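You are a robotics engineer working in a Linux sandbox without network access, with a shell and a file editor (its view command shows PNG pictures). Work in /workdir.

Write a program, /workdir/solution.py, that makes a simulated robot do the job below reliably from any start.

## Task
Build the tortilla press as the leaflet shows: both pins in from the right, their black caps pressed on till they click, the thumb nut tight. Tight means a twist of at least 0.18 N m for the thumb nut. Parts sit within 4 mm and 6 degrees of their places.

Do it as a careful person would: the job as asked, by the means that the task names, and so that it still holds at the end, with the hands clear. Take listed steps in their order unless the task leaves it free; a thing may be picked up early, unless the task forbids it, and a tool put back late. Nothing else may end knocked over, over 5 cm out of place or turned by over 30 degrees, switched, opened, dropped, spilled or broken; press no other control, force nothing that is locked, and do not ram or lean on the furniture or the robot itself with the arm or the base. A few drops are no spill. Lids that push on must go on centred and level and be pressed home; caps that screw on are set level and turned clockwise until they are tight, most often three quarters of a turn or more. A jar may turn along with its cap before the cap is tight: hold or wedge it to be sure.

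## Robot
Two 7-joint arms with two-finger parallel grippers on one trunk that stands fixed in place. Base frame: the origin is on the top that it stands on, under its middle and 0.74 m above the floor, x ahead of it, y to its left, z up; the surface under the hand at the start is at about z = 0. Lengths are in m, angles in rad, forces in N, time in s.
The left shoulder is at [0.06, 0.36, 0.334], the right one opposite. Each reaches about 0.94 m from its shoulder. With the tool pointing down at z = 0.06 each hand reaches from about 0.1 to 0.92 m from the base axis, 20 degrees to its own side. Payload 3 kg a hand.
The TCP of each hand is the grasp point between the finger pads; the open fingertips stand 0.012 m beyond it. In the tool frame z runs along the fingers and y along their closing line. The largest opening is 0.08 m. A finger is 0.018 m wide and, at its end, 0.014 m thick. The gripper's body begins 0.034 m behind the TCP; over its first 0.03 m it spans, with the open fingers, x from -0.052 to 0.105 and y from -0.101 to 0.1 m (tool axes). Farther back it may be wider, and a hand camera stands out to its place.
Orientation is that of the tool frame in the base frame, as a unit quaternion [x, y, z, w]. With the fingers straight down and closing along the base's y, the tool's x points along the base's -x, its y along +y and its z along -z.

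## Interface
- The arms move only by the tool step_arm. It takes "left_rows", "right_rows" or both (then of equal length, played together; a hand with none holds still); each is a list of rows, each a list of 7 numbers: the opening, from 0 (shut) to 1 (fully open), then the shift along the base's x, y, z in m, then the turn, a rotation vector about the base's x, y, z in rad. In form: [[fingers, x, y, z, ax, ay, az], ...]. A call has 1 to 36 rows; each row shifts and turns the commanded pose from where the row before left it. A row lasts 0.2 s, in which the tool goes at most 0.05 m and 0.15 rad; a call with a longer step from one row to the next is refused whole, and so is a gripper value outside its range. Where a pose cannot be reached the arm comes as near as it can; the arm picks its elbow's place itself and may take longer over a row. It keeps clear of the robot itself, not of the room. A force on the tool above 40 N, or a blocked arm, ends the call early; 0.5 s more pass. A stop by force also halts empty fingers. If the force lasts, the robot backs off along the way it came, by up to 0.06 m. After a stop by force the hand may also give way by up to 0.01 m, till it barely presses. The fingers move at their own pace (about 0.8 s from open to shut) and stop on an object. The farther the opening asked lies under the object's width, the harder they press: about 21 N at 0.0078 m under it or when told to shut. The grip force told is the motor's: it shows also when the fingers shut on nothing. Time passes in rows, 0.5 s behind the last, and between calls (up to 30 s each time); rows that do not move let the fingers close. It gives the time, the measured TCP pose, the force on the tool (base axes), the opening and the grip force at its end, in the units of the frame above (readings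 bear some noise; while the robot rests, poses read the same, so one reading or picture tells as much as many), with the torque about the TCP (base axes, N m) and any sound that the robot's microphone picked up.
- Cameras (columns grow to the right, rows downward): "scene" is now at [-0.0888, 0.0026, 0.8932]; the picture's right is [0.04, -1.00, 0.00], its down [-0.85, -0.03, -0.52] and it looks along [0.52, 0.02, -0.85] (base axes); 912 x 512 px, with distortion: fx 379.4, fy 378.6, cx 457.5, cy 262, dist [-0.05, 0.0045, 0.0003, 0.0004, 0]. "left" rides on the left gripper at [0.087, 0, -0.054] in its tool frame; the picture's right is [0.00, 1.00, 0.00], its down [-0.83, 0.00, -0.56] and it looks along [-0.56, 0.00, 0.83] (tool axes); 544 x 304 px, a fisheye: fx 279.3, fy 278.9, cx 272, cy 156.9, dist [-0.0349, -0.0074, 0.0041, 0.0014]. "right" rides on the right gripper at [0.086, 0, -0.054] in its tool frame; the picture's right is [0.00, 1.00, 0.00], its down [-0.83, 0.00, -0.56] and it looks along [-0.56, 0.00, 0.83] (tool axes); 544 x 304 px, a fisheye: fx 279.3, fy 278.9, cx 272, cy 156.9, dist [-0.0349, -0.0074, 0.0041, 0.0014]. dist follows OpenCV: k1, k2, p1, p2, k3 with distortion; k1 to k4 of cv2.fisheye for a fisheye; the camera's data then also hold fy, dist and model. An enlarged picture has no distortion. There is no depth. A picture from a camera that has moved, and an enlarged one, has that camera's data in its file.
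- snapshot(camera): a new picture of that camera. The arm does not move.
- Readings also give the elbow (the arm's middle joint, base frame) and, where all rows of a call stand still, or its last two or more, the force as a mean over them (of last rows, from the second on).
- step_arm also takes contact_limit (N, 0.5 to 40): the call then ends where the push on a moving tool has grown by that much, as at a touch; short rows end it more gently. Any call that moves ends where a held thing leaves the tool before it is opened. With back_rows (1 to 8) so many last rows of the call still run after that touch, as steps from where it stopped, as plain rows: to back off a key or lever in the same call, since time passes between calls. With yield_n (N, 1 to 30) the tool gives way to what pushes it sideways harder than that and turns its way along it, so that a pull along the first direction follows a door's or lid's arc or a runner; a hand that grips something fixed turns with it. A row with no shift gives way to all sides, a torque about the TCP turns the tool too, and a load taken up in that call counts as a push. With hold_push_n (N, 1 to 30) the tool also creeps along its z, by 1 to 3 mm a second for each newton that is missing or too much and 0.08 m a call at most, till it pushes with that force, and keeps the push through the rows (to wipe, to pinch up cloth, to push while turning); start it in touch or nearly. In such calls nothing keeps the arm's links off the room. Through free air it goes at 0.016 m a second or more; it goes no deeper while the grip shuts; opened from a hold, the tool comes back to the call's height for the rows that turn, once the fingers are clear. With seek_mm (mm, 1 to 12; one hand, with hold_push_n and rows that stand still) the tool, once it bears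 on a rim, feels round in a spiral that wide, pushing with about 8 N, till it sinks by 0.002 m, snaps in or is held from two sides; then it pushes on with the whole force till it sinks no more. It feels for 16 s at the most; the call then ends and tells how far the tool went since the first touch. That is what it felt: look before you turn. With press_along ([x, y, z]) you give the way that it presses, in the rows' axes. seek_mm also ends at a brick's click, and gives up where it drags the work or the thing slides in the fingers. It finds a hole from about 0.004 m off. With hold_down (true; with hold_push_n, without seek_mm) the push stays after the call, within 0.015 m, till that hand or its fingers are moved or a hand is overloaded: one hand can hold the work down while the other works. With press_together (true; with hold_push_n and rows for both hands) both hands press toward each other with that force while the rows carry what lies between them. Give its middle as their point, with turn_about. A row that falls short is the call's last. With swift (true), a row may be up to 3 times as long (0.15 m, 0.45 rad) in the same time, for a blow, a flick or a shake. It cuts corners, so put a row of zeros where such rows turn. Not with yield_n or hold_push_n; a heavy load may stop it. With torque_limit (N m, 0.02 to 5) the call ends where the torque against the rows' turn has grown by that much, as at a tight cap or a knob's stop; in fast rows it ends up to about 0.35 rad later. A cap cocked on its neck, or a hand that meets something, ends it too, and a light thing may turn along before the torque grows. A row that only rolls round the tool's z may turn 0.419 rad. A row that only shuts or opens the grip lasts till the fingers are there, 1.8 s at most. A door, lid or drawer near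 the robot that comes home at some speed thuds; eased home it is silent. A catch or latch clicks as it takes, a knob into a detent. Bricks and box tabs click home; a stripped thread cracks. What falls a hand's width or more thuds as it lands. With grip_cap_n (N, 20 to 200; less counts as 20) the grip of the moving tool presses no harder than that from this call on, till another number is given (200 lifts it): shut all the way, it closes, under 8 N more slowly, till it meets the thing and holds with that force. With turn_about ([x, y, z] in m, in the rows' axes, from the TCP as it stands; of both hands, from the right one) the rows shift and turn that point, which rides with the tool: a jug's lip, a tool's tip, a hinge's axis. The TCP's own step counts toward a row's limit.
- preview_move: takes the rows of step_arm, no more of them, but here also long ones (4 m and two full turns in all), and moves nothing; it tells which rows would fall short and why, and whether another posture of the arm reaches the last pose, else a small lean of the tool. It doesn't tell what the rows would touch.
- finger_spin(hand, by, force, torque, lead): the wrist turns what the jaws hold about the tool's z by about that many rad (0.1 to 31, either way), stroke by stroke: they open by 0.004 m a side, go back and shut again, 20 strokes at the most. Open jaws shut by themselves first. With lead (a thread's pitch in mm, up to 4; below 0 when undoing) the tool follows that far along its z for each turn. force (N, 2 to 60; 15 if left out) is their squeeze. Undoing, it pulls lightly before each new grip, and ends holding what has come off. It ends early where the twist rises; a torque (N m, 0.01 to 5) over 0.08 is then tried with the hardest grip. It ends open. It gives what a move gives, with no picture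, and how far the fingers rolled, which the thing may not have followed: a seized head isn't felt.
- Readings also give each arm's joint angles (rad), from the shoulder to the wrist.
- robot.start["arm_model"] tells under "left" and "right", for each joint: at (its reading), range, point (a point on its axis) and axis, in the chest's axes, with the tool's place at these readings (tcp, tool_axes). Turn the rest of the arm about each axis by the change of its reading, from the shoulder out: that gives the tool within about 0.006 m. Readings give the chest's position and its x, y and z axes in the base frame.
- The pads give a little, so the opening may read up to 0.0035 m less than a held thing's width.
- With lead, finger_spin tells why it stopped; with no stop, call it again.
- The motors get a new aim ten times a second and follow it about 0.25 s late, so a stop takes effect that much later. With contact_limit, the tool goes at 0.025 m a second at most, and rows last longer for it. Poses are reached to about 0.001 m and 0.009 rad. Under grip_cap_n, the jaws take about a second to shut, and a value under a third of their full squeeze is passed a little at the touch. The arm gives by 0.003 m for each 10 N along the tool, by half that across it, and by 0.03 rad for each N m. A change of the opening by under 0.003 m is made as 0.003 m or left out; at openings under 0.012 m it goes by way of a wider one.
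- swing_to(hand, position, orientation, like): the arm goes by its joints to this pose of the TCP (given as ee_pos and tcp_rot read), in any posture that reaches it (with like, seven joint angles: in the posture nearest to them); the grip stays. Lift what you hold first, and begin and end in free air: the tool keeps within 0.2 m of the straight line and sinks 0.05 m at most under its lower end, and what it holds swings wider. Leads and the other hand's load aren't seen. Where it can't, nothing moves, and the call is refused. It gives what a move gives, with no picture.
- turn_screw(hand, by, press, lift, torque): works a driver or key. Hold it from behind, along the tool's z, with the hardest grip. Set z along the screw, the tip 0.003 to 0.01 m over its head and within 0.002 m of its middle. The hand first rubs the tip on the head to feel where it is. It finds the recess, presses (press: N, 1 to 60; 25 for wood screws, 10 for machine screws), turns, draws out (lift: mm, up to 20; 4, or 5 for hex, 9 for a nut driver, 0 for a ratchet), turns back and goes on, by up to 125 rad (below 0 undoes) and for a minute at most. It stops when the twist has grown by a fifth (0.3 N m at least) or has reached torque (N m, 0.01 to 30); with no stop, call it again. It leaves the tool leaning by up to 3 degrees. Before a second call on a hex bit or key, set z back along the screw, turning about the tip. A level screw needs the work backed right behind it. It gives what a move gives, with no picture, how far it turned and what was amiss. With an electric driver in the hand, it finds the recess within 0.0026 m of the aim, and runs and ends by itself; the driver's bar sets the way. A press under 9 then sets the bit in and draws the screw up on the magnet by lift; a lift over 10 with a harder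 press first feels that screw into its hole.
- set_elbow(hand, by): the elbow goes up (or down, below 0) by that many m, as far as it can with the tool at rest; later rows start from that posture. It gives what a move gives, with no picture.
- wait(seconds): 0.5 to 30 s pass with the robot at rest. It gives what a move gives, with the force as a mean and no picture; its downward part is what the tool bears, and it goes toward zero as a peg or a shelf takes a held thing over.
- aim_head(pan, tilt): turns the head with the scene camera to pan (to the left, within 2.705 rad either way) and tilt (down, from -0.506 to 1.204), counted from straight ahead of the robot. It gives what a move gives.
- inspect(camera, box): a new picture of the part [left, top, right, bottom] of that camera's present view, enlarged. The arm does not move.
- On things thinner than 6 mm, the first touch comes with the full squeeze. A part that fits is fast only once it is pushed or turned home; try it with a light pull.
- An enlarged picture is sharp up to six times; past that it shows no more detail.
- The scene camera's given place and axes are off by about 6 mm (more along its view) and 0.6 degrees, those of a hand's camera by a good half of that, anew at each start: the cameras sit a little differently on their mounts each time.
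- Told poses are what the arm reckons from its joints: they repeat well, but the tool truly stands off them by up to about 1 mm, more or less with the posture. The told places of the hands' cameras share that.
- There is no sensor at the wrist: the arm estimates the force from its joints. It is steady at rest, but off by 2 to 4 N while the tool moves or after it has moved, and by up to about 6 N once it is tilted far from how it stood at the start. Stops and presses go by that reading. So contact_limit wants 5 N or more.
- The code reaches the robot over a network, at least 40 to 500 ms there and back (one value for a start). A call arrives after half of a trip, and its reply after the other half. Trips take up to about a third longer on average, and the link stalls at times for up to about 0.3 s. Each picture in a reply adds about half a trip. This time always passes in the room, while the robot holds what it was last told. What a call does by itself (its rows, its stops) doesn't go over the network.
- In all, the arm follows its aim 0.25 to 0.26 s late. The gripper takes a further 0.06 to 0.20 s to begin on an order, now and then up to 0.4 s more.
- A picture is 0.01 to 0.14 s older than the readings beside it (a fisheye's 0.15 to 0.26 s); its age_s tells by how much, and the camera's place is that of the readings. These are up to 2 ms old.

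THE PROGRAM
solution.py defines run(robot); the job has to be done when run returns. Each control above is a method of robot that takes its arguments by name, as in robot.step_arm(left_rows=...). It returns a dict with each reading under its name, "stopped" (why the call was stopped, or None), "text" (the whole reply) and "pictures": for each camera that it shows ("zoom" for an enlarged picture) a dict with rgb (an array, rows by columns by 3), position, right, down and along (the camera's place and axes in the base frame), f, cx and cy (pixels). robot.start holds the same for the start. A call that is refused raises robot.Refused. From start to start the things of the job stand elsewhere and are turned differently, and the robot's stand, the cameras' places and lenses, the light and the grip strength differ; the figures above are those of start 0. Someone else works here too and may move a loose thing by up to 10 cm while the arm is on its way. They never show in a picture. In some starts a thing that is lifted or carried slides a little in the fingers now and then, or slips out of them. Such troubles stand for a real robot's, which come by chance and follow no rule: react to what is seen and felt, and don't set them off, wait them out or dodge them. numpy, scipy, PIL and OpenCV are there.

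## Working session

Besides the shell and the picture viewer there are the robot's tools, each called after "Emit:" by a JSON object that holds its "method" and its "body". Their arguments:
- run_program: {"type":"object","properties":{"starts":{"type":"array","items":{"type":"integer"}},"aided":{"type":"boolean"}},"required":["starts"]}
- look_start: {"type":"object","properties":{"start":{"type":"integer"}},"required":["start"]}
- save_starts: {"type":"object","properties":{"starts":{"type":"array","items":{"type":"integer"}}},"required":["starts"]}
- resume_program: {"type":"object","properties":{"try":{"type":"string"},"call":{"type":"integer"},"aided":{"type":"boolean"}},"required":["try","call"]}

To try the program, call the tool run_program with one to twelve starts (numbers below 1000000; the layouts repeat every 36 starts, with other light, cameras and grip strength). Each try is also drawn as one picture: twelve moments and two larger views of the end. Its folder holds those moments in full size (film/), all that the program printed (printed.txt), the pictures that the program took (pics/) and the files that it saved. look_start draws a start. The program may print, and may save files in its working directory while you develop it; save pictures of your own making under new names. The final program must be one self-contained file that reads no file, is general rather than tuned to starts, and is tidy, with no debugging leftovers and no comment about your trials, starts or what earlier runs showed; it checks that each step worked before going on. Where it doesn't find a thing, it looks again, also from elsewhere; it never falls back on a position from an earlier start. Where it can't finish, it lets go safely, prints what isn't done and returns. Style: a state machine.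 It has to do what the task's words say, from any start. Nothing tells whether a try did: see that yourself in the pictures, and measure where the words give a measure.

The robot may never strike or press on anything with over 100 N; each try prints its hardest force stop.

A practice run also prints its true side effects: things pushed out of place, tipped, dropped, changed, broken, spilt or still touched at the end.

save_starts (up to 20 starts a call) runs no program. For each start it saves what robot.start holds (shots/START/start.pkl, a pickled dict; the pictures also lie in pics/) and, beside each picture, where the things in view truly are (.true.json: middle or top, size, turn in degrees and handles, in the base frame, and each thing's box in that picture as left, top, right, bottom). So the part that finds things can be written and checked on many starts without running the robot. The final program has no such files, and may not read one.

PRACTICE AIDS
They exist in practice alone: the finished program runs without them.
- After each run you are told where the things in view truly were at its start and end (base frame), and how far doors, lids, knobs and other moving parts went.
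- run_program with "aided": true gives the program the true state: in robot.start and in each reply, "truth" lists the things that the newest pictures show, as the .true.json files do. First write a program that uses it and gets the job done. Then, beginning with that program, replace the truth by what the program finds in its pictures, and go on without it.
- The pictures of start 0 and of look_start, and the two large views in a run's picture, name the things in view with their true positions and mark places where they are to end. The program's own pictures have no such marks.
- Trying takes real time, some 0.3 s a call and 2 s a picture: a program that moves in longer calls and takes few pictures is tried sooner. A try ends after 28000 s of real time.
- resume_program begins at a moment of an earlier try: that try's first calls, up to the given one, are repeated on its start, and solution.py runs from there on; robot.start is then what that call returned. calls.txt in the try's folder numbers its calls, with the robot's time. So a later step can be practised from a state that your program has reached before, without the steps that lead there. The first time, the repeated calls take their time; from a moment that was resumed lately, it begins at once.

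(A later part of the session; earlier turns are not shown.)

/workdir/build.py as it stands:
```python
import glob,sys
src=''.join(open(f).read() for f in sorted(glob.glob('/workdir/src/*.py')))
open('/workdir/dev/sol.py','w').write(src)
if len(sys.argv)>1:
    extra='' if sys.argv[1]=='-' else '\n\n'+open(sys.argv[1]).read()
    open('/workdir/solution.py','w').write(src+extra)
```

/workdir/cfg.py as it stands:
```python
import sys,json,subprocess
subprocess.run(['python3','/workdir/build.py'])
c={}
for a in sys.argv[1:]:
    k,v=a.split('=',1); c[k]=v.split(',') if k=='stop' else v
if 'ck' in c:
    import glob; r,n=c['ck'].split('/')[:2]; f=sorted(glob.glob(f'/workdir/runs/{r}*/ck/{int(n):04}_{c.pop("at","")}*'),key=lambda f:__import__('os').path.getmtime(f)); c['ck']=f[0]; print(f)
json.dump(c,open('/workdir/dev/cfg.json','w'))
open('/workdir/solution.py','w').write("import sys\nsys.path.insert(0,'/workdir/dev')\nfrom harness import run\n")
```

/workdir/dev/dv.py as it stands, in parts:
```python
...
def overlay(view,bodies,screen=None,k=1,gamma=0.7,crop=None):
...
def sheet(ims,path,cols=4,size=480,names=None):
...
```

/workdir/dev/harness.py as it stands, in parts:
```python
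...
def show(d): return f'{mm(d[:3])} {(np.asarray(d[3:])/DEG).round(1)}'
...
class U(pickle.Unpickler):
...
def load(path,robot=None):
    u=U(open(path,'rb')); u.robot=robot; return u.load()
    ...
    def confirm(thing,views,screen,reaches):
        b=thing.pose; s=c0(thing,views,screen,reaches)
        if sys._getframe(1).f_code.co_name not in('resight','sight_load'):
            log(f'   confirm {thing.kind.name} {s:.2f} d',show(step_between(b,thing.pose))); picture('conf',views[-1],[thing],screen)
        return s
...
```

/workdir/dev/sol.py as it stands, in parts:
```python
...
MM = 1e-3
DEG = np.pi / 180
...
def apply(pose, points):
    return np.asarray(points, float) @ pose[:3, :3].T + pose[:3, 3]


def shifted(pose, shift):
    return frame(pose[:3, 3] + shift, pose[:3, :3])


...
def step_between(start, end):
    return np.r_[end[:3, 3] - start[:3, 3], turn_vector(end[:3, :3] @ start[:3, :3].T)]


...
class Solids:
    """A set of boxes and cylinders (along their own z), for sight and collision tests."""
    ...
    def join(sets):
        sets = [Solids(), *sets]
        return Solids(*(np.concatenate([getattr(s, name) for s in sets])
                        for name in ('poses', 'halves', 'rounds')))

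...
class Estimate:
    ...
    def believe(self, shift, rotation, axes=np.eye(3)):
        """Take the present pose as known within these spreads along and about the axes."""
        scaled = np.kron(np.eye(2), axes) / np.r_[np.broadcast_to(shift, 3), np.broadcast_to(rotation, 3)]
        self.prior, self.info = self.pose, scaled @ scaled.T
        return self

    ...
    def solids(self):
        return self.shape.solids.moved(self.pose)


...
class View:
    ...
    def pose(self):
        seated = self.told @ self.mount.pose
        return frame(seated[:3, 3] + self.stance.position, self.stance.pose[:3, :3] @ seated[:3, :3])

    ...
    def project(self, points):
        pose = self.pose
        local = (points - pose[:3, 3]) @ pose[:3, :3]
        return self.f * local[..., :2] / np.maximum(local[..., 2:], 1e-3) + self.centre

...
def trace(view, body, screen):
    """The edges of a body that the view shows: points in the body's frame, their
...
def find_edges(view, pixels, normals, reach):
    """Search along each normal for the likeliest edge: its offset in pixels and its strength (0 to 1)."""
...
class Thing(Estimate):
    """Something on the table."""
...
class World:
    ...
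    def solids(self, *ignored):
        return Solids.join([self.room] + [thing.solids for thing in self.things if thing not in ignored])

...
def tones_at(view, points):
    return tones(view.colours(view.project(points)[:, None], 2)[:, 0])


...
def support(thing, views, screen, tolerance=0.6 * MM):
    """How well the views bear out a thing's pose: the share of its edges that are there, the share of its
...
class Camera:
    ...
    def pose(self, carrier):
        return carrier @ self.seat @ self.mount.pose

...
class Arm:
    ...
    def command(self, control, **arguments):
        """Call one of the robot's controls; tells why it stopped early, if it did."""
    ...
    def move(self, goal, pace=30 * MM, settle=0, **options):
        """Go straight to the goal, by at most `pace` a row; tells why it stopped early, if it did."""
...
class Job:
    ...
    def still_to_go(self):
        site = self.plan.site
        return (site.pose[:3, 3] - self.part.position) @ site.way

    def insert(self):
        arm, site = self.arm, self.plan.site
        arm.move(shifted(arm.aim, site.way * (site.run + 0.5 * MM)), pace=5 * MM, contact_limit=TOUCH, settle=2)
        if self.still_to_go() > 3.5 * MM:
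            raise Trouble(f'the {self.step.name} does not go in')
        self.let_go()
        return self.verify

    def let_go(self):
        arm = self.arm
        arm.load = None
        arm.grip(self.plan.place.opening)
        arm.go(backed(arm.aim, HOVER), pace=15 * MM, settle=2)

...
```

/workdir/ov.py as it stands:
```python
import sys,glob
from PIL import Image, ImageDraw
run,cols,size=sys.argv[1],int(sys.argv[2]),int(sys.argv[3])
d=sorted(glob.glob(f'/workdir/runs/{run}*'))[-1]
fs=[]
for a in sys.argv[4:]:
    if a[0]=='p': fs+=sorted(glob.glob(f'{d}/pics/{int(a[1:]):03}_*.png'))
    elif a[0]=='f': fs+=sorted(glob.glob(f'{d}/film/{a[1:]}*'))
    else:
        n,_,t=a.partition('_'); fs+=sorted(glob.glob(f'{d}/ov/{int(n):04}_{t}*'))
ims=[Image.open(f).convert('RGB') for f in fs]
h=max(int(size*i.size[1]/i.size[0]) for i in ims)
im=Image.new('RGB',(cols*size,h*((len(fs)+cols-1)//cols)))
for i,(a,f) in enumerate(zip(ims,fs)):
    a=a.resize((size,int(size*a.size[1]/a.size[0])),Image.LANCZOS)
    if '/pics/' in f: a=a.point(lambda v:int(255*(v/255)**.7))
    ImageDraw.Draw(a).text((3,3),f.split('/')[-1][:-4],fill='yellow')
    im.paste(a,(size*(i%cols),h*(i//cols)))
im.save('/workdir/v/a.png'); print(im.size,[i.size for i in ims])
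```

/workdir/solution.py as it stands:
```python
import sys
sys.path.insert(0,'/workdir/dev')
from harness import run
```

Emit:
{"method": "run_program", "body": {"starts": [2,5]}}

```text
start 2: the program ran to its end; ended at 260 s after 174 calls; force stops 0; side effects: none; picture: runs/012_start2/film.png
truly, at the start (base frame, m): short post middle [0.64, -0.148, 0.029], turned -14.0 degrees; tall post middle [0.585, -0.211, 0.058], turned 92.0 degrees; short post middle [0.645, -0.318, 0.029], turned 10.0 degrees; tall post middle [0.583, -0.151, 0.058], turned 92.0 degrees; press plate middle [0.432, -0.268, 0.027], turned -174.0 degrees; dowel middle [0.333, 0.186, 0.024], turned 67.0 degrees; dowel middle [0.297, 0.357, 0.018], turned -55.0 degrees; pressure block middle [0.435, 0.254, 0.013], turned 90.0 degrees; press lever middle [0.5, 0.29, 0.038], turned -180.0 degrees; red grip middle [0.344, 0.266, 0.021], turned -25.0 degrees; long pin middle [0.62, 0.288, 0.022], turned 78.0 degrees; short pin middle [0.565, 0.256, 0.022], turned 87.0 degrees; thumb nut middle [0.314, 0.432, 0.009], turned -75.0 degrees; pin cap middle [0.645, -0.279, 0.015], turned 92.0 degrees; pin cap middle [0.608, -0.09, 0.009], turned 10.0 degrees; pin board middle [0.49, 0.284, 0.012], turned 90.0 degrees
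truly, at the end (base frame, m): short post middle [0.582, -0.044, 0.037], turned -90.0 degrees; tall post middle [0.382, 0.047, 0.064], turned 90.0 degrees; short post middle [0.582, 0.092, 0.037], turned 91.0 degrees; tall post middle [0.382, 0.0, 0.064], turned 90.0 degrees; press plate middle [0.504, 0.024, 0.053], turned 90.0 degrees; dowel middle [0.333, 0.186, 0.024], turned 67.0 degrees; dowel middle [0.297, 0.357, 0.018], turned -55.0 degrees; pressure block middle [0.435, 0.254, 0.013], turned 90.0 degrees; press lever middle [0.5, 0.29, 0.038], turned -180.0 degrees; red grip middle [0.344, 0.266, 0.021], turned -25.0 degrees; long pin middle [0.62, 0.288, 0.022], turned 78.0 degrees; short pin middle [0.565, 0.256, 0.022], turned 87.0 degrees; thumb nut middle [0.314, 0.432, 0.009], turned -75.0 degrees; pin cap middle [0.645, -0.279, 0.015], turned 92.0 degrees; pin cap middle [0.608, -0.09, 0.009], turned 10.0 degrees; pin board middle [0.49, 0.284, 0.012], turned 90.0 degrees
kdir/dev/harness.py", line 81, in run
    state=job.advance(state)
  File "/workdir/dev/sol.py", line 2085, in advance
    return state()
  File "/workdir/dev/sol.py", line 2143, in approach
    raise Trouble(f'the {self.step.name} is not where it was')
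sol.Trouble: the long pin is not where it was

start 5: the program ran to its end; ended at 199 s after 122 calls; force stops 0; side effects: press short1 is still touched; picture: runs/012_start5/film.png
truly, at the start (base frame, m): short post middle [0.622, -0.363, 0.019], turned 83.0 degrees; tall post middle [0.573, -0.238, 0.058], turned 87.0 degrees; short post middle [0.662, -0.144, 0.029], turned 85.0 degrees; tall post middle [0.576, -0.178, 0.058], turned 87.0 degrees; press plate middle [0.43, -0.259, 0.027], turned 87.0 degrees; dowel middle [0.285, 0.265, 0.018], turned -30.0 degrees; dowel middle [0.367, 0.155, 0.024], turned -17.0 degrees; pressure block middle [0.446, 0.203, 0.013], turned 77.0 degrees; press lever middle [0.5, 0.29, 0.038], turned -180.0 degrees; red grip middle [0.337, 0.369, 0.021], turned -9.0 degrees; long pin middle [0.62, 0.288, 0.022], turned 68.0 degrees; short pin middle [0.565, 0.256, 0.022], turned 85.0 degrees; thumb nut middle [0.286, 0.449, 0.006], turned -42.0 degrees; pin cap middle [0.67, -0.355, 0.009], turned 90.0 degrees; pin cap middle [0.627, -0.199, 0.015], turned -100.0 degrees; post board middle [0.491, -0.263, 0.013], turned 87.0 degrees
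truly, at the end (base frame, m): short post middle [0.622, -0.363, 0.019], turned 83.0 degrees; tall post middle [0.382, 0.047, 0.064], turned 90.0 degrees; short post middle [0.581, 0.091, 0.055], turned 91.0 degrees; tall post middle [0.382, 0.0, 0.064], turned 90.0 degrees; press plate middle [0.43, -0.259, 0.027], turned 87.0 degrees; dowel middle [0.285, 0.265, 0.018], turned -30.0 degrees; dowel middle [0.367, 0.155, 0.024], turned -17.0 degrees; pressure block middle [0.446, 0.203, 0.013], turned 77.0 degrees; press lever middle [0.5, 0.29, 0.038], turned -180.0 degrees; red grip middle [0.337, 0.369, 0.021], turned -9.0 degrees; long pin middle [0.62, 0.288, 0.022], turned 68.0 degrees; short pin middle [0.565, 0.256, 0.022], turned 85.0 degrees; thumb nut middle [0.286, 0.449, 0.006], turned -42.0 degrees; pin cap middle [0.67, -0.355, 0.009], turned 90.0 degrees; pin cap middle [0.627, -0.199, 0.015], turned -100.0 degrees; press base middle [0.48, 0.024, 0.016], turned 90.0 degrees
"/workdir/dev/harness.py", line 81, in run
    state=job.advance(state)
  File "/workdir/dev/sol.py", line 2085, in advance
    return state()
  File "/workdir/dev/sol.py", line 2226, in insert
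    raise Trouble(f'the {self.step.name} does not go in')
sol.Trouble: the left short post does not go in
```

```bash
cd /workdir && sed -n '/choose \[left short/,$p' runs/012_start5/log.txt | cut -c1-170 | head -40; echo; sed -n '/choose \[plate/,$p' runs/012_start2/log.txt | cut -c1-170 | head -50; grep -h "register\|load True" runs/012_start2/log.txt | head -24
```

```text
== #94 choose [left short post] real 191 cpu 69
   plan short post [ 663.4 -144.9   37.9] 1s right 0.2 g 0.0 (0, 1, 0, 0) pick 0.1/0 place 0.1/0 
   plan short post [ 636.1 -368.9   13. ] 3s right 4.9 g 0.6 (1, 1, 70, 0) pick 1.3/20 place 1.3/70 [500.  -35.   63.5]
== #94 approach [left short post] real 194 cpu 72
  #95 t156 r 1r [0. 0. 0.]  -> [382.9  -1.1 160.6] F[-0.4 -0.5  0.5] w41.8 
  #96 t159 r swing_to  -> [ 663.6 -144.   101.3] F[-1.   1.3  0.2] w41.8 
  #98 t162 r 3r [0. 0. 0.]  -> [ 663.6 -144.1  101.3] F[-0.9  1.2  0.3] w41.8 
   resight short post True 0.95 d [-0.7 -0.2 -0. ] [ 0.  -0.  -0.5] at [ 662.7 -145.2   37.9] [-0. -0.  1.]
  #100 t164 r 4r [ -0.7  -0.2 -30. ]  -> [ 662.4 -144.1   71.2] F[-0.7  1.9  0.2] w41.8 
   resight short post True 0.94 d [0.1 0.1 0. ] [ 0. -0.  0.] at [ 662.8 -145.1   37.9] [-0. -0.  1.]
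== #101 grasp [left short post] real 203 cpu 73
  #102 t167 r 7r [0.1 0.1 0. ]  -> [ 662.4 -144.1   71.2] F[-0.6  1.9  0.2] w41.8 
  #103 t169 r 7r [ 0.4 -1.   0.2]  -> [ 662.3 -145.2   71. ] F[-1.1  2.2 -0.4] w41.8 
  #104 t171 r 4r [  0.   0. -30.] {'contact_limit': 8} -> [ 662.9 -145.2   41.3] F[0.2 0.6 2.4] w41.8 
  #105 t173 r 1r [0. 0. 0.]  -> [ 662.9 -145.2   41.4] F[0.2 0.7 2.7] w25.7 
  #106 t174 r 5r [ 0.  0. 44.]  -> [ 663.2 -144.7   85.8] F[-0.9  1.1  0.2] w25.7 
== #106 carry [left short post] real 210 cpu 73
   load True 0.88 d [ 0.3  0.3 -0.5] [-0.2 -1.   0.1]
  #108 t177 r swing_to  -> [582.8  94.7 109.7] F[0.6 0.5 0.2] w25.7 
== #109 line_up [left short post] real 214 cpu 73
   load True 0.75 d [ 0.  -0.1 -0.1] [0.1 0.6 0.3]
   register 0.86 d [ 0.1 -2.4  0.7] [0.2 0.1 0.4] at [480.9  22.2   0.2]
  #111 t181 r 8r [ -0.3  -1.9 -39.5]  -> [582.4  91.8  70.7] F[-1.1  0.   0.9] w25.7 
  #112 t183 r 7r [ 0.5 -0.7  0.4]  -> [583.3  90.6  71.7] F[-0.9  0.4  0.4] w25.7 
   load True 0.72 d [-0.4 -0.2  0.1] [-0.2  0.  -0. ]
   register 0.87 d [ 0.2 -0.9  0.8] [ 0.  -0.   0.2] at [481.1  21.4   1. ]
  #114 t186 r 7r [-0.2 -0.8  0.9]  -> [583.3  90.7  72.5] F[-0.5  0.4  0.6] w25.7 
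  #115 t188 r 7r [-0.6 -0.4 -0.5]  -> [582.6  89.8  71.5] F[-1.9  0.4  1.5] w25.7 
   load True 0.72 d [0.3 0.1 0. ] [0.3 0.1 0. ]
   register 0.86 d [-0.   0.4 -0.4] [-0.  0. -0.] at [481.1  21.7   0.5]
  #117 t191 r 7r [ 0.2  0.5 -0.5]  -> [582.3  90.7  71.4] F[-2.   0.1  0.7] w25.7 
  #118 t193 r 7r [0.5 0.1 0.1]  -> [583.4  90.1  71.4] F[-1.7  0.6  1. ] w25.7 
   load True 0.69 d [-0.1 -0.1 -0.2] [ 0.1 -0.8  0. ]
   register 0.87 d [ 0.1 -0.6  0.7] [ 0.  -0.   0.1] at [481.2  21.2   1.3]
  #120 t195 r 7r [-0.1 -0.5  0.6]  -> [583.3  90.1  72.4] F[-1.1  0.2  1. ] w25.7 
  #121 t198 r 7r [-0.6  0.2 -0.3]  -> [582.4  90.5  71.2] F[-0.9  0.9  1.7] w25.7 
== #121 insert [left short post] real 236 cpu 73
  #122 t199 r 7r [  0.    0.  -22.5] {'contact_limit': 8} -> [582.1  90.5  67.5] F[-1.5  1.3  1.8] w25.7 STOP
      stopped in row 3 (right hand): the force on the tool changed by as much as was asked
Traceback (most recent call last):

== #145 choose [plate] real 261 cpu 74
   plan plate [ 431.7 -268.9   15.9] 1s right 2.7 g 0.6 (0, -1, 0, 0) pick 0.5/0 place 1.7/0 
== #145 approach [plate] real 261 cpu 74
  #146 t215 r 1r [0. 0. 0.]  -> [583.9 -43.8 109.2] F[ 0.7 -0.9  0.2] w45.7 
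  #147 t220 r swing_to  -> [ 433.9 -285.4  114.6] F[1.3 0.9 0.4] w45.7 
  #149 t223 r 3r [0. 0. 0.]  -> [ 434.  -285.3  114.5] F[1.3 0.8 0.4] w45.7 
   resight plate True 0.88 d [-0.3  0.5  0.2] [ 0. -0.  0.] at [ 431.5 -268.4   16.1] [-0. -0.  1.]
  #151 t225 r 3r [ -0.3   0.5 -29.8]  -> [ 433.1 -284.4   84.6] F[ 1.5 -0.7  0. ] w45.7 
   resight plate True 0.84 d [-0.1  0.1  0.2] [ 0. -0. -0.] at [ 431.4 -268.3   16.3] [-0. -0.  1.]
== #152 grasp [plate] real 269 cpu 75
  #153 t227 r 7r [-0.1  0.1  0.2]  -> [ 433.  -284.5   84.6] F[ 1.5 -0.7  0. ] w45.7 
  #154 t229 r 4r [  0.   0. -30.] {'contact_limit': 8} -> [ 432.8 -284.8   54.9] F[1.2 0.7 0.7] w45.7 
  #155 t230 r 1r [0. 0. 0.]  -> [ 432.8 -284.8   55. ] F[1.6 1.  0.7] w29.7 
  #156 t232 r 5r [ 0.  0. 44.]  -> [ 433.2 -284.7   99. ] F[ 1.1  0.8 -3. ] w29.7 
== #156 carry [plate] real 273 cpu 75
   load True 0.77 d [-0.3  0.5 -0.3] [0.1 0.1 0.1]
  #158 t236 r swing_to  -> [499.6 -77.9 244.8] F[ 0.9  0.2 -3.3] w29.7 
  #159 t237 r swing_to  -> [489.   23.6 151.8] F[ 1.3  0.  -3.2] w29.7 
== #160 line_up [plate] real 279 cpu 75
   load True 0.83 d [ 0.7 -0.3 -0.2] [-0.  -0.2 -0. ]
   register 0.72 d [-1.2 -0.   1.5] [-0.1  0.1  0.1] at [479.8  23.8   1.5]
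  #162 t241 r 8r [ -1.5   1.  -38.7]  -> [488.2  24.5 113.4] F[ 1.3  0.3 -3.6] w29.7 
   load True 0.82 d [-0.2 -0.1  0.1] [-0.  0.  0.]
   register 0.70 d [-0.1 -0.1 -0.3] [-0.1  0.1 -0. ] at [479.7  23.7   1.2]
== #163 insert [plate] real 282 cpu 75
  #164 t244 r 8r [ -0.1  -0.1 -29. ] {'contact_limit': 8} -> [488.2  24.9  85.2] F[ 0.4 -0.4 -3.3] w29.7 
  #165 t245 r 1r [0. 0. 0.]  -> [488.   25.1  85.4] F[ 0.5 -0.1  0.6] w45.7 
  #166 t247 r 7r [ 0.1  0.2 60. ]  -> [487.8  24.7 144.3] F[1.2 0.3 0.1] w45.7 
== #166 verify [plate] real 286 cpu 75
   register 0.54 d [ 0.1 -0.1 -0.1] [ 0.   0.1 -0.1] at [479.7  23.6   1.1]
   confirm plate 0.85 d [ 0.1  0.  -0.6] [ 0.2 -0.2  0.4]
== #167 choose [long pin] real 287 cpu 76
   plan long pin [620.7 288.4  21.9] 1s left 0.5 g 0.0 (0, 1, 80, 0) pick 0.3/10 place 0.3/10 
== #167 approach [long pin] real 288 cpu 76
  #168 t251 r swing_to  -> [ 419.4 -359.7  420. ] F[1.  1.1 0.4] w45.7 
  #170 t254 l 1r [0. 0. 0.]  -> [420.  359.8 419.5] F[0.  0.1 0.1] w24.0 
  #171 t257 l swing_to  -> [620.9 314.5  84.2] F[0.6 0.8 1.3] w24.0 
  #173 t260 l 3r [0. 0. 0.]  -> [620.7 314.6  84.3] F[0.5 0.8 1.2] w24.0 
   resight long pin False 0.68 d [0. 0. 0.] [0. 0. 0.] at [620.7 288.4  21.9] [0.01 1.   0.  ]
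Traceback (most recent call last):
  File "/workdir/dev/harness.py", line 81, in run
    state=job.advance(state)
  File "/workdir/dev/sol.py", line 2085, in advance
    return state()
  File "/workdir/dev/sol.py", line 2143, in approach
    raise Trouble(f'the {self.step.name} is not where it was')
sol.Trouble: the long pin is not where it was

== #174 end real 295 cpu 77
   load True 0.70 d [-0.4 -0.2 -0.7] [-0.2 -0.4 -0.3]
   load True 0.68 d [ 0.  -0.2  0.2] [ 0.1 -0.1 -0.1]
   register 0.91 d [-0.4 -0.5  0.1] [0. 0. 0.] at [480.1  23.5   0.3]
   load True 0.62 d [ 0.1 -0.4 -0.4] [ 0.   0.7 -0.1]
   register 0.90 d [-0.1  0.   0.2] [0. 0. 0.] at [480.   23.6   0.5]
   register 0.66 d [ 0.  -0.1  0.3] [-0.  -0.  -0.1] at [480.1  23.5   0.8]
   load True 0.77 d [ 0.   0.1 -0.4] [ 0.  -0.3  0.1]
   load True 0.75 d [ 0.1 -0.  -0.1] [-0.   0.2 -0.1]
   register 0.88 d [-0.1  0.6 -0.3] [ 0.  -0.   0.2] at [480.   24.1   0.5]
   load True 0.74 d [ 0.3 -0.3  0.1] [ 0.   0.1 -0.2]
   register 0.88 d [ 0.  -0.  -0.2] [ 0. -0. -0.] at [480.   24.1   0.3]
   register 0.50 d [-0.4  0.8 -0.1] [-0.2 -0.2 -0.3] at [479.6  24.9   0.2]
   load True 0.94 d [ 0.1 -0.5 -1.1] [-0.2 -1.2 -0.1]
   load True 0.85 d [-0.   0.6 -0.1] [0.  0.3 0.2]
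   register 0.83 d [ 0.  -0.5 -0.3] [0.2 0.2 0.3] at [479.7  24.4  -0.1]
   load True 0.83 d [0.1 0.  0.1] [0.  0.1 0.1]
   register 0.85 d [ 0.2 -0.9  0.9] [ 0.  -0.   0.2] at [479.9  23.5   0.8]
   load True 0.83 d [0.1 0.  0. ] [-0.1 -0.  -0.1]
   register 0.86 d [-0.1  0.3 -0.3] [-0.   0.  -0.1] at [479.8  23.8   0.5]
   load True 0.83 d [ 0.1 -0.1 -0.3] [0.1 0.1 0.1]
   register 0.85 d [ 0.1 -0.5  0.6] [ 0.  -0.   0.1] at [480.   23.3   1.1]
   register 0.47 d [ 0.1 -0.  -1.2] [-0.   0.  -0.3] at [480.   23.2  -0.1]
   load True 0.93 d [ 0.5 -0.  -1. ] [ 0.  -0.8  0.2]
   load True 0.64 d [-0.3 -0.8 -0.4] [-0.  -0.6 -0.2]
```

```bash
cd /workdir && python3 ov.py 012_start5 4 450 110 113 116 119 && cp v/a.png v/b.png && python3 ov.py 012_start2 4 450 150 152 161 163 167 174
```

```text
(1800, 900) [(544, 544), (544, 544), (544, 544), (544, 544), (544, 544), (544, 544), (544, 544), (544, 544)]
(1800, 1350) [(544, 544), (544, 544), (544, 544), (544, 544), (544, 544), (544, 544), (544, 544), (544, 544), (544, 544)]
```

View /workdir/v/b.png

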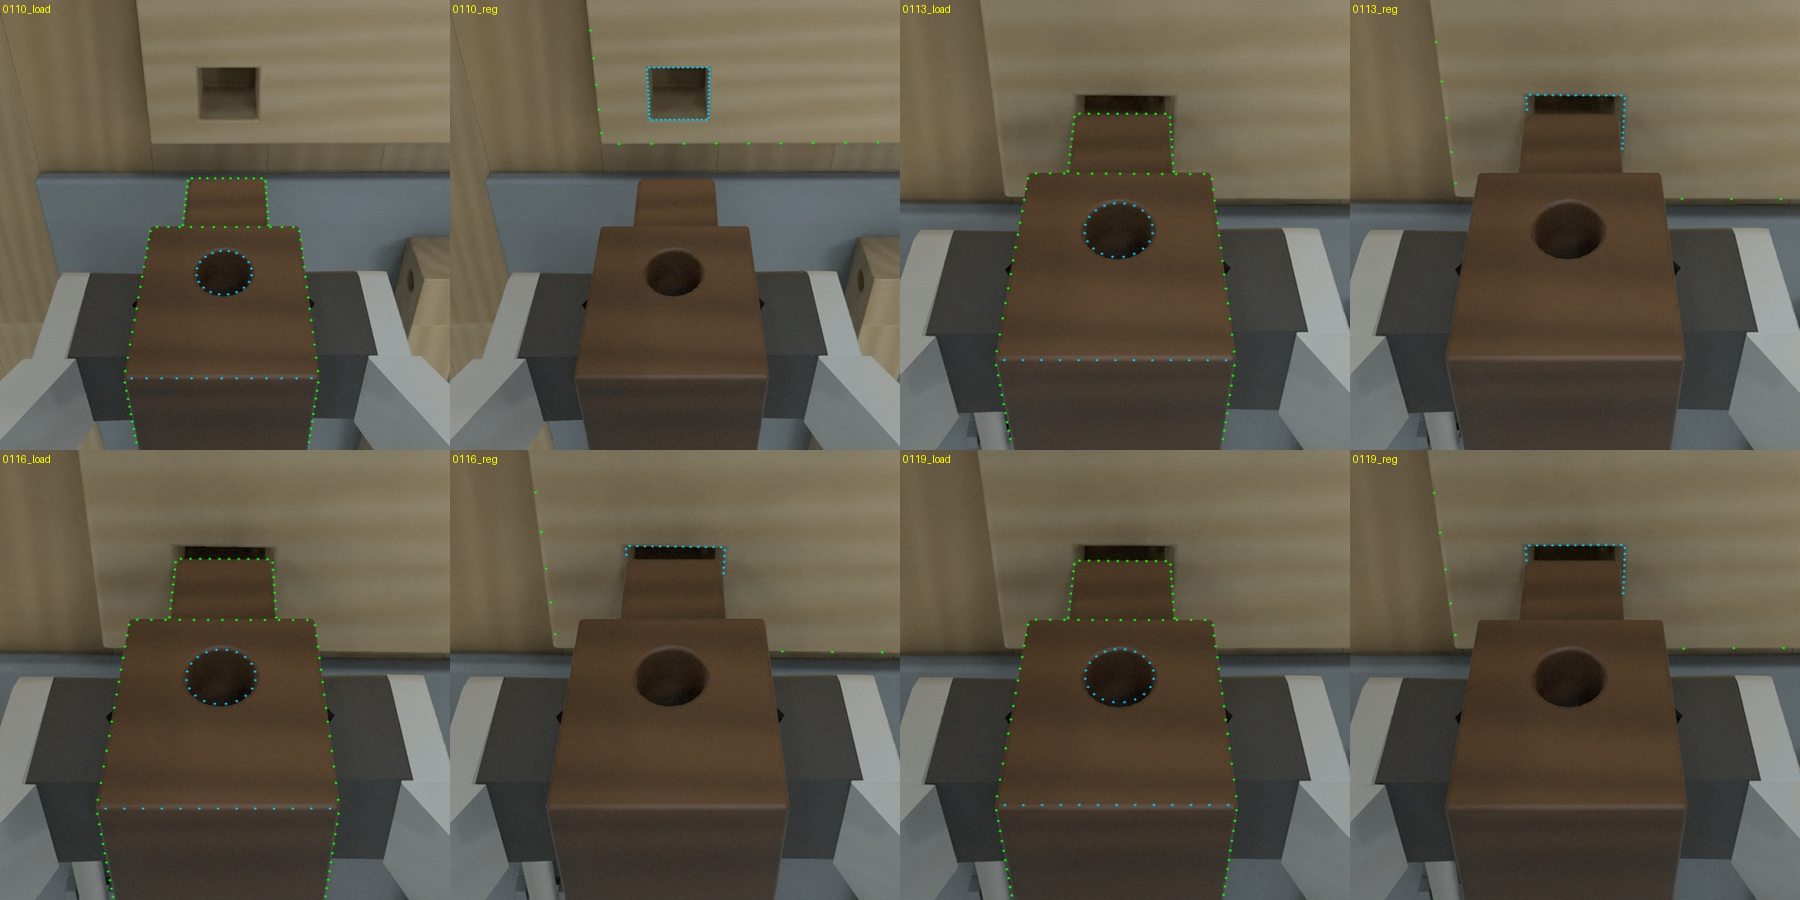

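View /workdir/v/a.png

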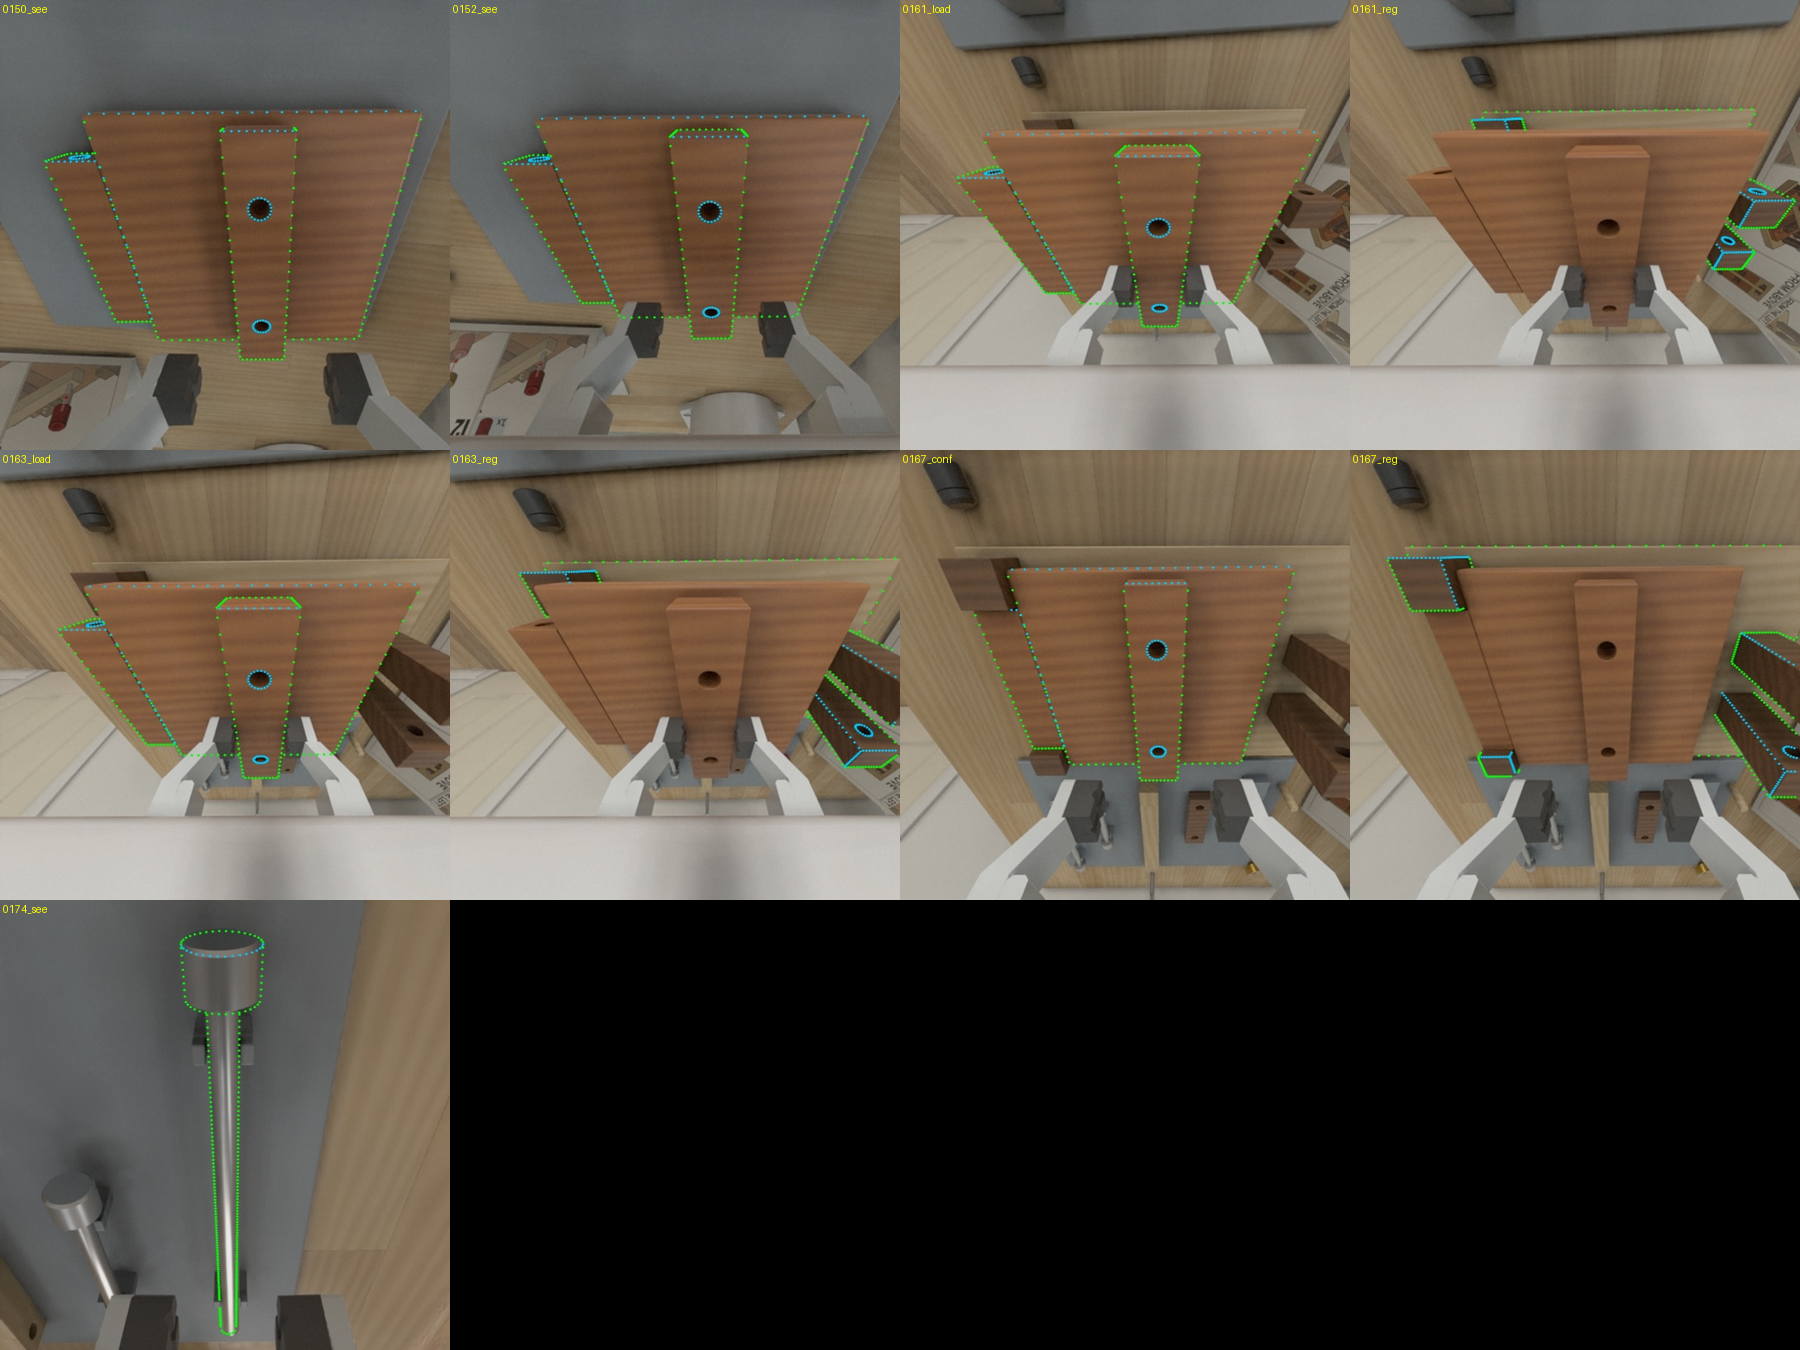

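```bash
cd /workdir && cat > exp/s1.py <<'E'
arm=job.arm; site=job.plan.site
arm.move(shifted(arm.aim, site.way * (site.run + 0.5 * MM)), pace=5 * MM, contact_limit=TOUCH, settle=2)
log('togo',mm(job.still_to_go()))
arm.command('step_arm',right_rows=[[0]*7]*2,hold_push_n=12,seek_mm=3,press_along=[0,0,-1])
log(job.cell.readings['text'][:50], 'togo',mm(job.still_to_go()))
arm.command('wait',seconds=1)
log(mm(arm.pose[:3,3]),arm.force)
arm.aim=arm.pose
arm.move(arm.aim,settle=4)
# push the base sideways
p=arm.aim
for lim in (8,16):
    arm.move(shifted(arm.aim,-Y*0.012),pace=2*MM,contact_limit=lim)
    arm.command('wait',seconds=1); log(mm(arm.pose[:3,3]),arm.force)
arm.move(p,settle=3)
job.let_go()
E
python3 cfg.py ck=012_start5/121 at=insert exp=/workdir/exp/s1.py; sed -n '119,124p' runs/012_start5/calls.txt | cut -c1-150
```

```text
['/workdir/runs/012_start5/ck/0121_insert.pkl']
119 193.0 s inspect
120 195.4 s step_arm
121 197.5 s step_arm
122 198.8 s step_arm
```

Emit:
{"method": "resume_program", "body": {"try": "012_start5", "call": 121}}

```text
start 5: the program ran to its end; ended at 219 s after 11 calls; force stops 0; side effects: none; picture: runs/013_start5/film.png
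truly, at the start (base frame, m): short post middle [0.622, -0.363, 0.019], turned 83.0 degrees; tall post middle [0.573, -0.238, 0.058], turned 87.0 degrees; short post middle [0.662, -0.144, 0.029], turned 85.0 degrees; tall post middle [0.576, -0.178, 0.058], turned 87.0 degrees; press plate middle [0.43, -0.259, 0.027], turned 87.0 degrees; dowel middle [0.285, 0.265, 0.018], turned -30.0 degrees; dowel middle [0.367, 0.155, 0.024], turned -17.0 degrees; pressure block middle [0.446, 0.203, 0.013], turned 77.0 degrees; press lever middle [0.5, 0.29, 0.038], turned -180.0 degrees; red grip middle [0.337, 0.369, 0.021], turned -9.0 degrees; long pin middle [0.62, 0.288, 0.022], turned 68.0 degrees; short pin middle [0.565, 0.256, 0.022], turned 85.0 degrees; thumb nut middle [0.286, 0.449, 0.006], turned -42.0 degrees; pin cap middle [0.67, -0.355, 0.009], turned 90.0 degrees; pin cap middle [0.627, -0.199, 0.015], turned -100.0 degrees; post board middle [0.491, -0.263, 0.013], turned 87.0 degrees
truly, at the end (base frame, m): short post middle [0.622, -0.363, 0.019], turned 83.0 degrees; tall post middle [0.383, 0.042, 0.064], turned 91.0 degrees; short post middle [0.582, 0.09, 0.037], turned 91.0 degrees; tall post middle [0.383, -0.005, 0.064], turned 91.0 degrees; press plate middle [0.43, -0.259, 0.027], turned 87.0 degrees; dowel middle [0.285, 0.265, 0.018], turned -30.0 degrees; dowel middle [0.367, 0.155, 0.024], turned -17.0 degrees; pressure block middle [0.446, 0.203, 0.013], turned 77.0 degrees; press lever middle [0.5, 0.29, 0.038], turned -180.0 degrees; red grip middle [0.337, 0.369, 0.021], turned -9.0 degrees; long pin middle [0.62, 0.288, 0.022], turned 68.0 degrees; short pin middle [0.565, 0.256, 0.022], turned 85.0 degrees; thumb nut middle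 [0.286, 0.449, 0.006], turned -42.0 degrees; pin cap middle [0.67, -0.355, 0.009], turned 90.0 degrees; pin cap middle [0.627, -0.199, 0.015], turned -100.0 degrees; press base middle [0.481, 0.02, 0.016], turned 91.0 degrees
```

```bash
cd /workdir && cut -c1-420 runs/013_start5/log.txt; head -3 runs/013_start5/calls.txt; tail -3 runs/013_start5/calls.txt; wc -l runs/013_start5/calls.txt
```

```text
  #122 t199 r 7r [  0.    0.  -22.5] {'contact_limit': 8} -> [582.6  90.5  67.2] F[-1.4  1.1  3. ] w25.7 STOP
      stopped in row 3 (right hand): the force on the tool changed by as much as was asked
togo 17.1
  #123 t202 r 2r [0 0 0] {'hold_push_n': 12, 'seek_mm': 3, 'press_along': [0, 0, -1]} -> [583.4  91.6  49.6] F[-0.9 -0.3  2.4] w25.7 STOP
      the right tool went since the first touch: [0.0006, 0.0003, -0.0167] | stopped in row 2 (right hand): it sank and bears again, or is held from two sides; the commanded pose is now the measured one
t: 202.2
left_ee_pos: [0.4195, 0.3603, 0.42]
left_ togo -0.5
[583.4  92.   49.6] [-0.1  0.2  1.6]
  #125 t206 r 5r [0. 0. 0.]  -> [583.4  92.   49.6] F[0.  0.3 1.6] w25.7 
  #126 t208 r 6r [  0. -12.   0.] {'contact_limit': 8} -> [583.3  82.2  51. ] F[ 1.5  5.6 -0.3] w25.7 
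[583.3  82.2  50.9] [ 1.5  5.4 -0.3]
  #128 t211 r 6r [  0. -12.   0.] {'contact_limit': 16} -> [583.3  70.   50.8] F[-1.3  3.6  1.4] w25.7 
[583.3  70.   50.8] [-1.   3.9  1.1]
  #130 t215 r 4r [ 0. 24.  0.]  -> [583.3  89.4  49.3] F[-4.5 -6.5  3.9] w25.7 
  #131 t216 r 1r [0. 0. 0.]  -> [583.2  89.3  49.3] F[-2.5 -1.2  1.8] w41.8 
  #132 t219 r 7r [-0.1 -0.1 60. ]  -> [583.2  92.1 109.7] F[-0.7  2.3  0.8] w41.8 
1 2.0 s swing_to
2 3.6 s wait
3 5.5 s swing_to
130 214.7 s step_arm
131 216.5 s step_arm
132 218.6 s step_arm
132 runs/013_start5/calls.txt
```

```bash
cd /workdir && cat > dev/t17.py <<'E'
import sys; sys.path.insert(0,'/workdir/dev')
from harness import *
from dv import sheet
world,thing,views=load(sys.argv[1])
screen=world.solids(thing)
free = Thing(thing.kind, thing.pose).believe(3 * MM, min(15 * DEG, 6 * MM / thing.kind.radius))
confirm(free, views, screen, [5, 4, 3, 2, 1.5, 1])
print(show(step_between(thing.pose,free.pose)),support(free,views,screen),support(thing,views,screen))
v=views[-1]
tr=trace(v,free,Solids.join([screen,v.screen])); pts=apply(free.pose,tr.points)
o,s=find_edges(v,v.project(pts),tr.normals,4)
for z0 in range(-93,93,20):
    m=(tr.points[:,2]*1000>=z0)&(tr.points[:,2]*1000<z0+20); print(z0,m.sum(),o[m][::3].round(1),s[m].mean().round(2))
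print(tones_at(v,apply(free.pose,free.shape.core))[::4]-v.white)
sheet([overlay(v,[free],screen,k=2),overlay(v,[],screen,k=2)],'/workdir/v/a.png',2,1000)
E
OMP_NUM_THREADS=1 python3 dev/t17.py runs/012_start2/fits/0174_see.pkl
```

```text
[-1.4 -1.3 -4.8] [-1.8  0.1 -0.6] (np.float64(0.44424686698610044), np.float64(0.6468214988708496), np.float64(0.975)) (np.float64(0.4350158545870072), np.float64(0.4782136082649231), np.float64(1.0))
-93 26 [ 2.4  2.5 -0.4  0.9  1.4  0.7  1.8  1.6  1.3] 0.51
-73 17 [0.9 1.6 1.1 1.  0.8 0.5] 0.94
-53 26 [ 1.2  0.8  0.3 -0.3  0.1  0.1 -0.1 -0.4 -0.8] 0.89
-33 24 [ 0.7 -0.3  2.   2.8 -1.  -1.3 -1.7 -2.2] 0.53
-13 26 [ 3.7  2.3  0.2  2.3  1.6 -3.2 -3.9 -4.5 -4.5] 0.37
7 24 [ 1.7 -4.2 -4.1 -3.7  4.3  4.  -1.9 -2.1] 0.79
27 26 [-3.6 -3.1 -2.5 -2.3 -1.8 -3.1 -3.6 -4.2  2.4] 0.85
47 20 [-1.6 -1.4 -0.8  1.7  2.2  1.7  0.5] 0.76
67 34 [ 2.1 -2.8 -4.5  0.3  0.3  0.2  1.4 -0.8 -0.9  1.7 -0.3 -0.4] 0.45
87 40 [-0.1  1.3  3.2 -0.9  0.4  1.4  1.  -0.6  0.1 -0.9 -0.6 -0.9 -0.5 -2.1] 0.73
[[-0.15  0.26  0.12]
 [-0.15  0.24 -0.28]
 [-0.08  0.18 -0.06]
 [-0.13  0.23 -0.05]
 [-0.14  0.23 -0.06]
 [-0.17  0.28  0.18]
 [-0.16  0.27  0.08]
 [-0.18  0.29  0.14]
 [-0.16  0.27 -0.24]
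 [-0.07  0.16 -0.08]]
```

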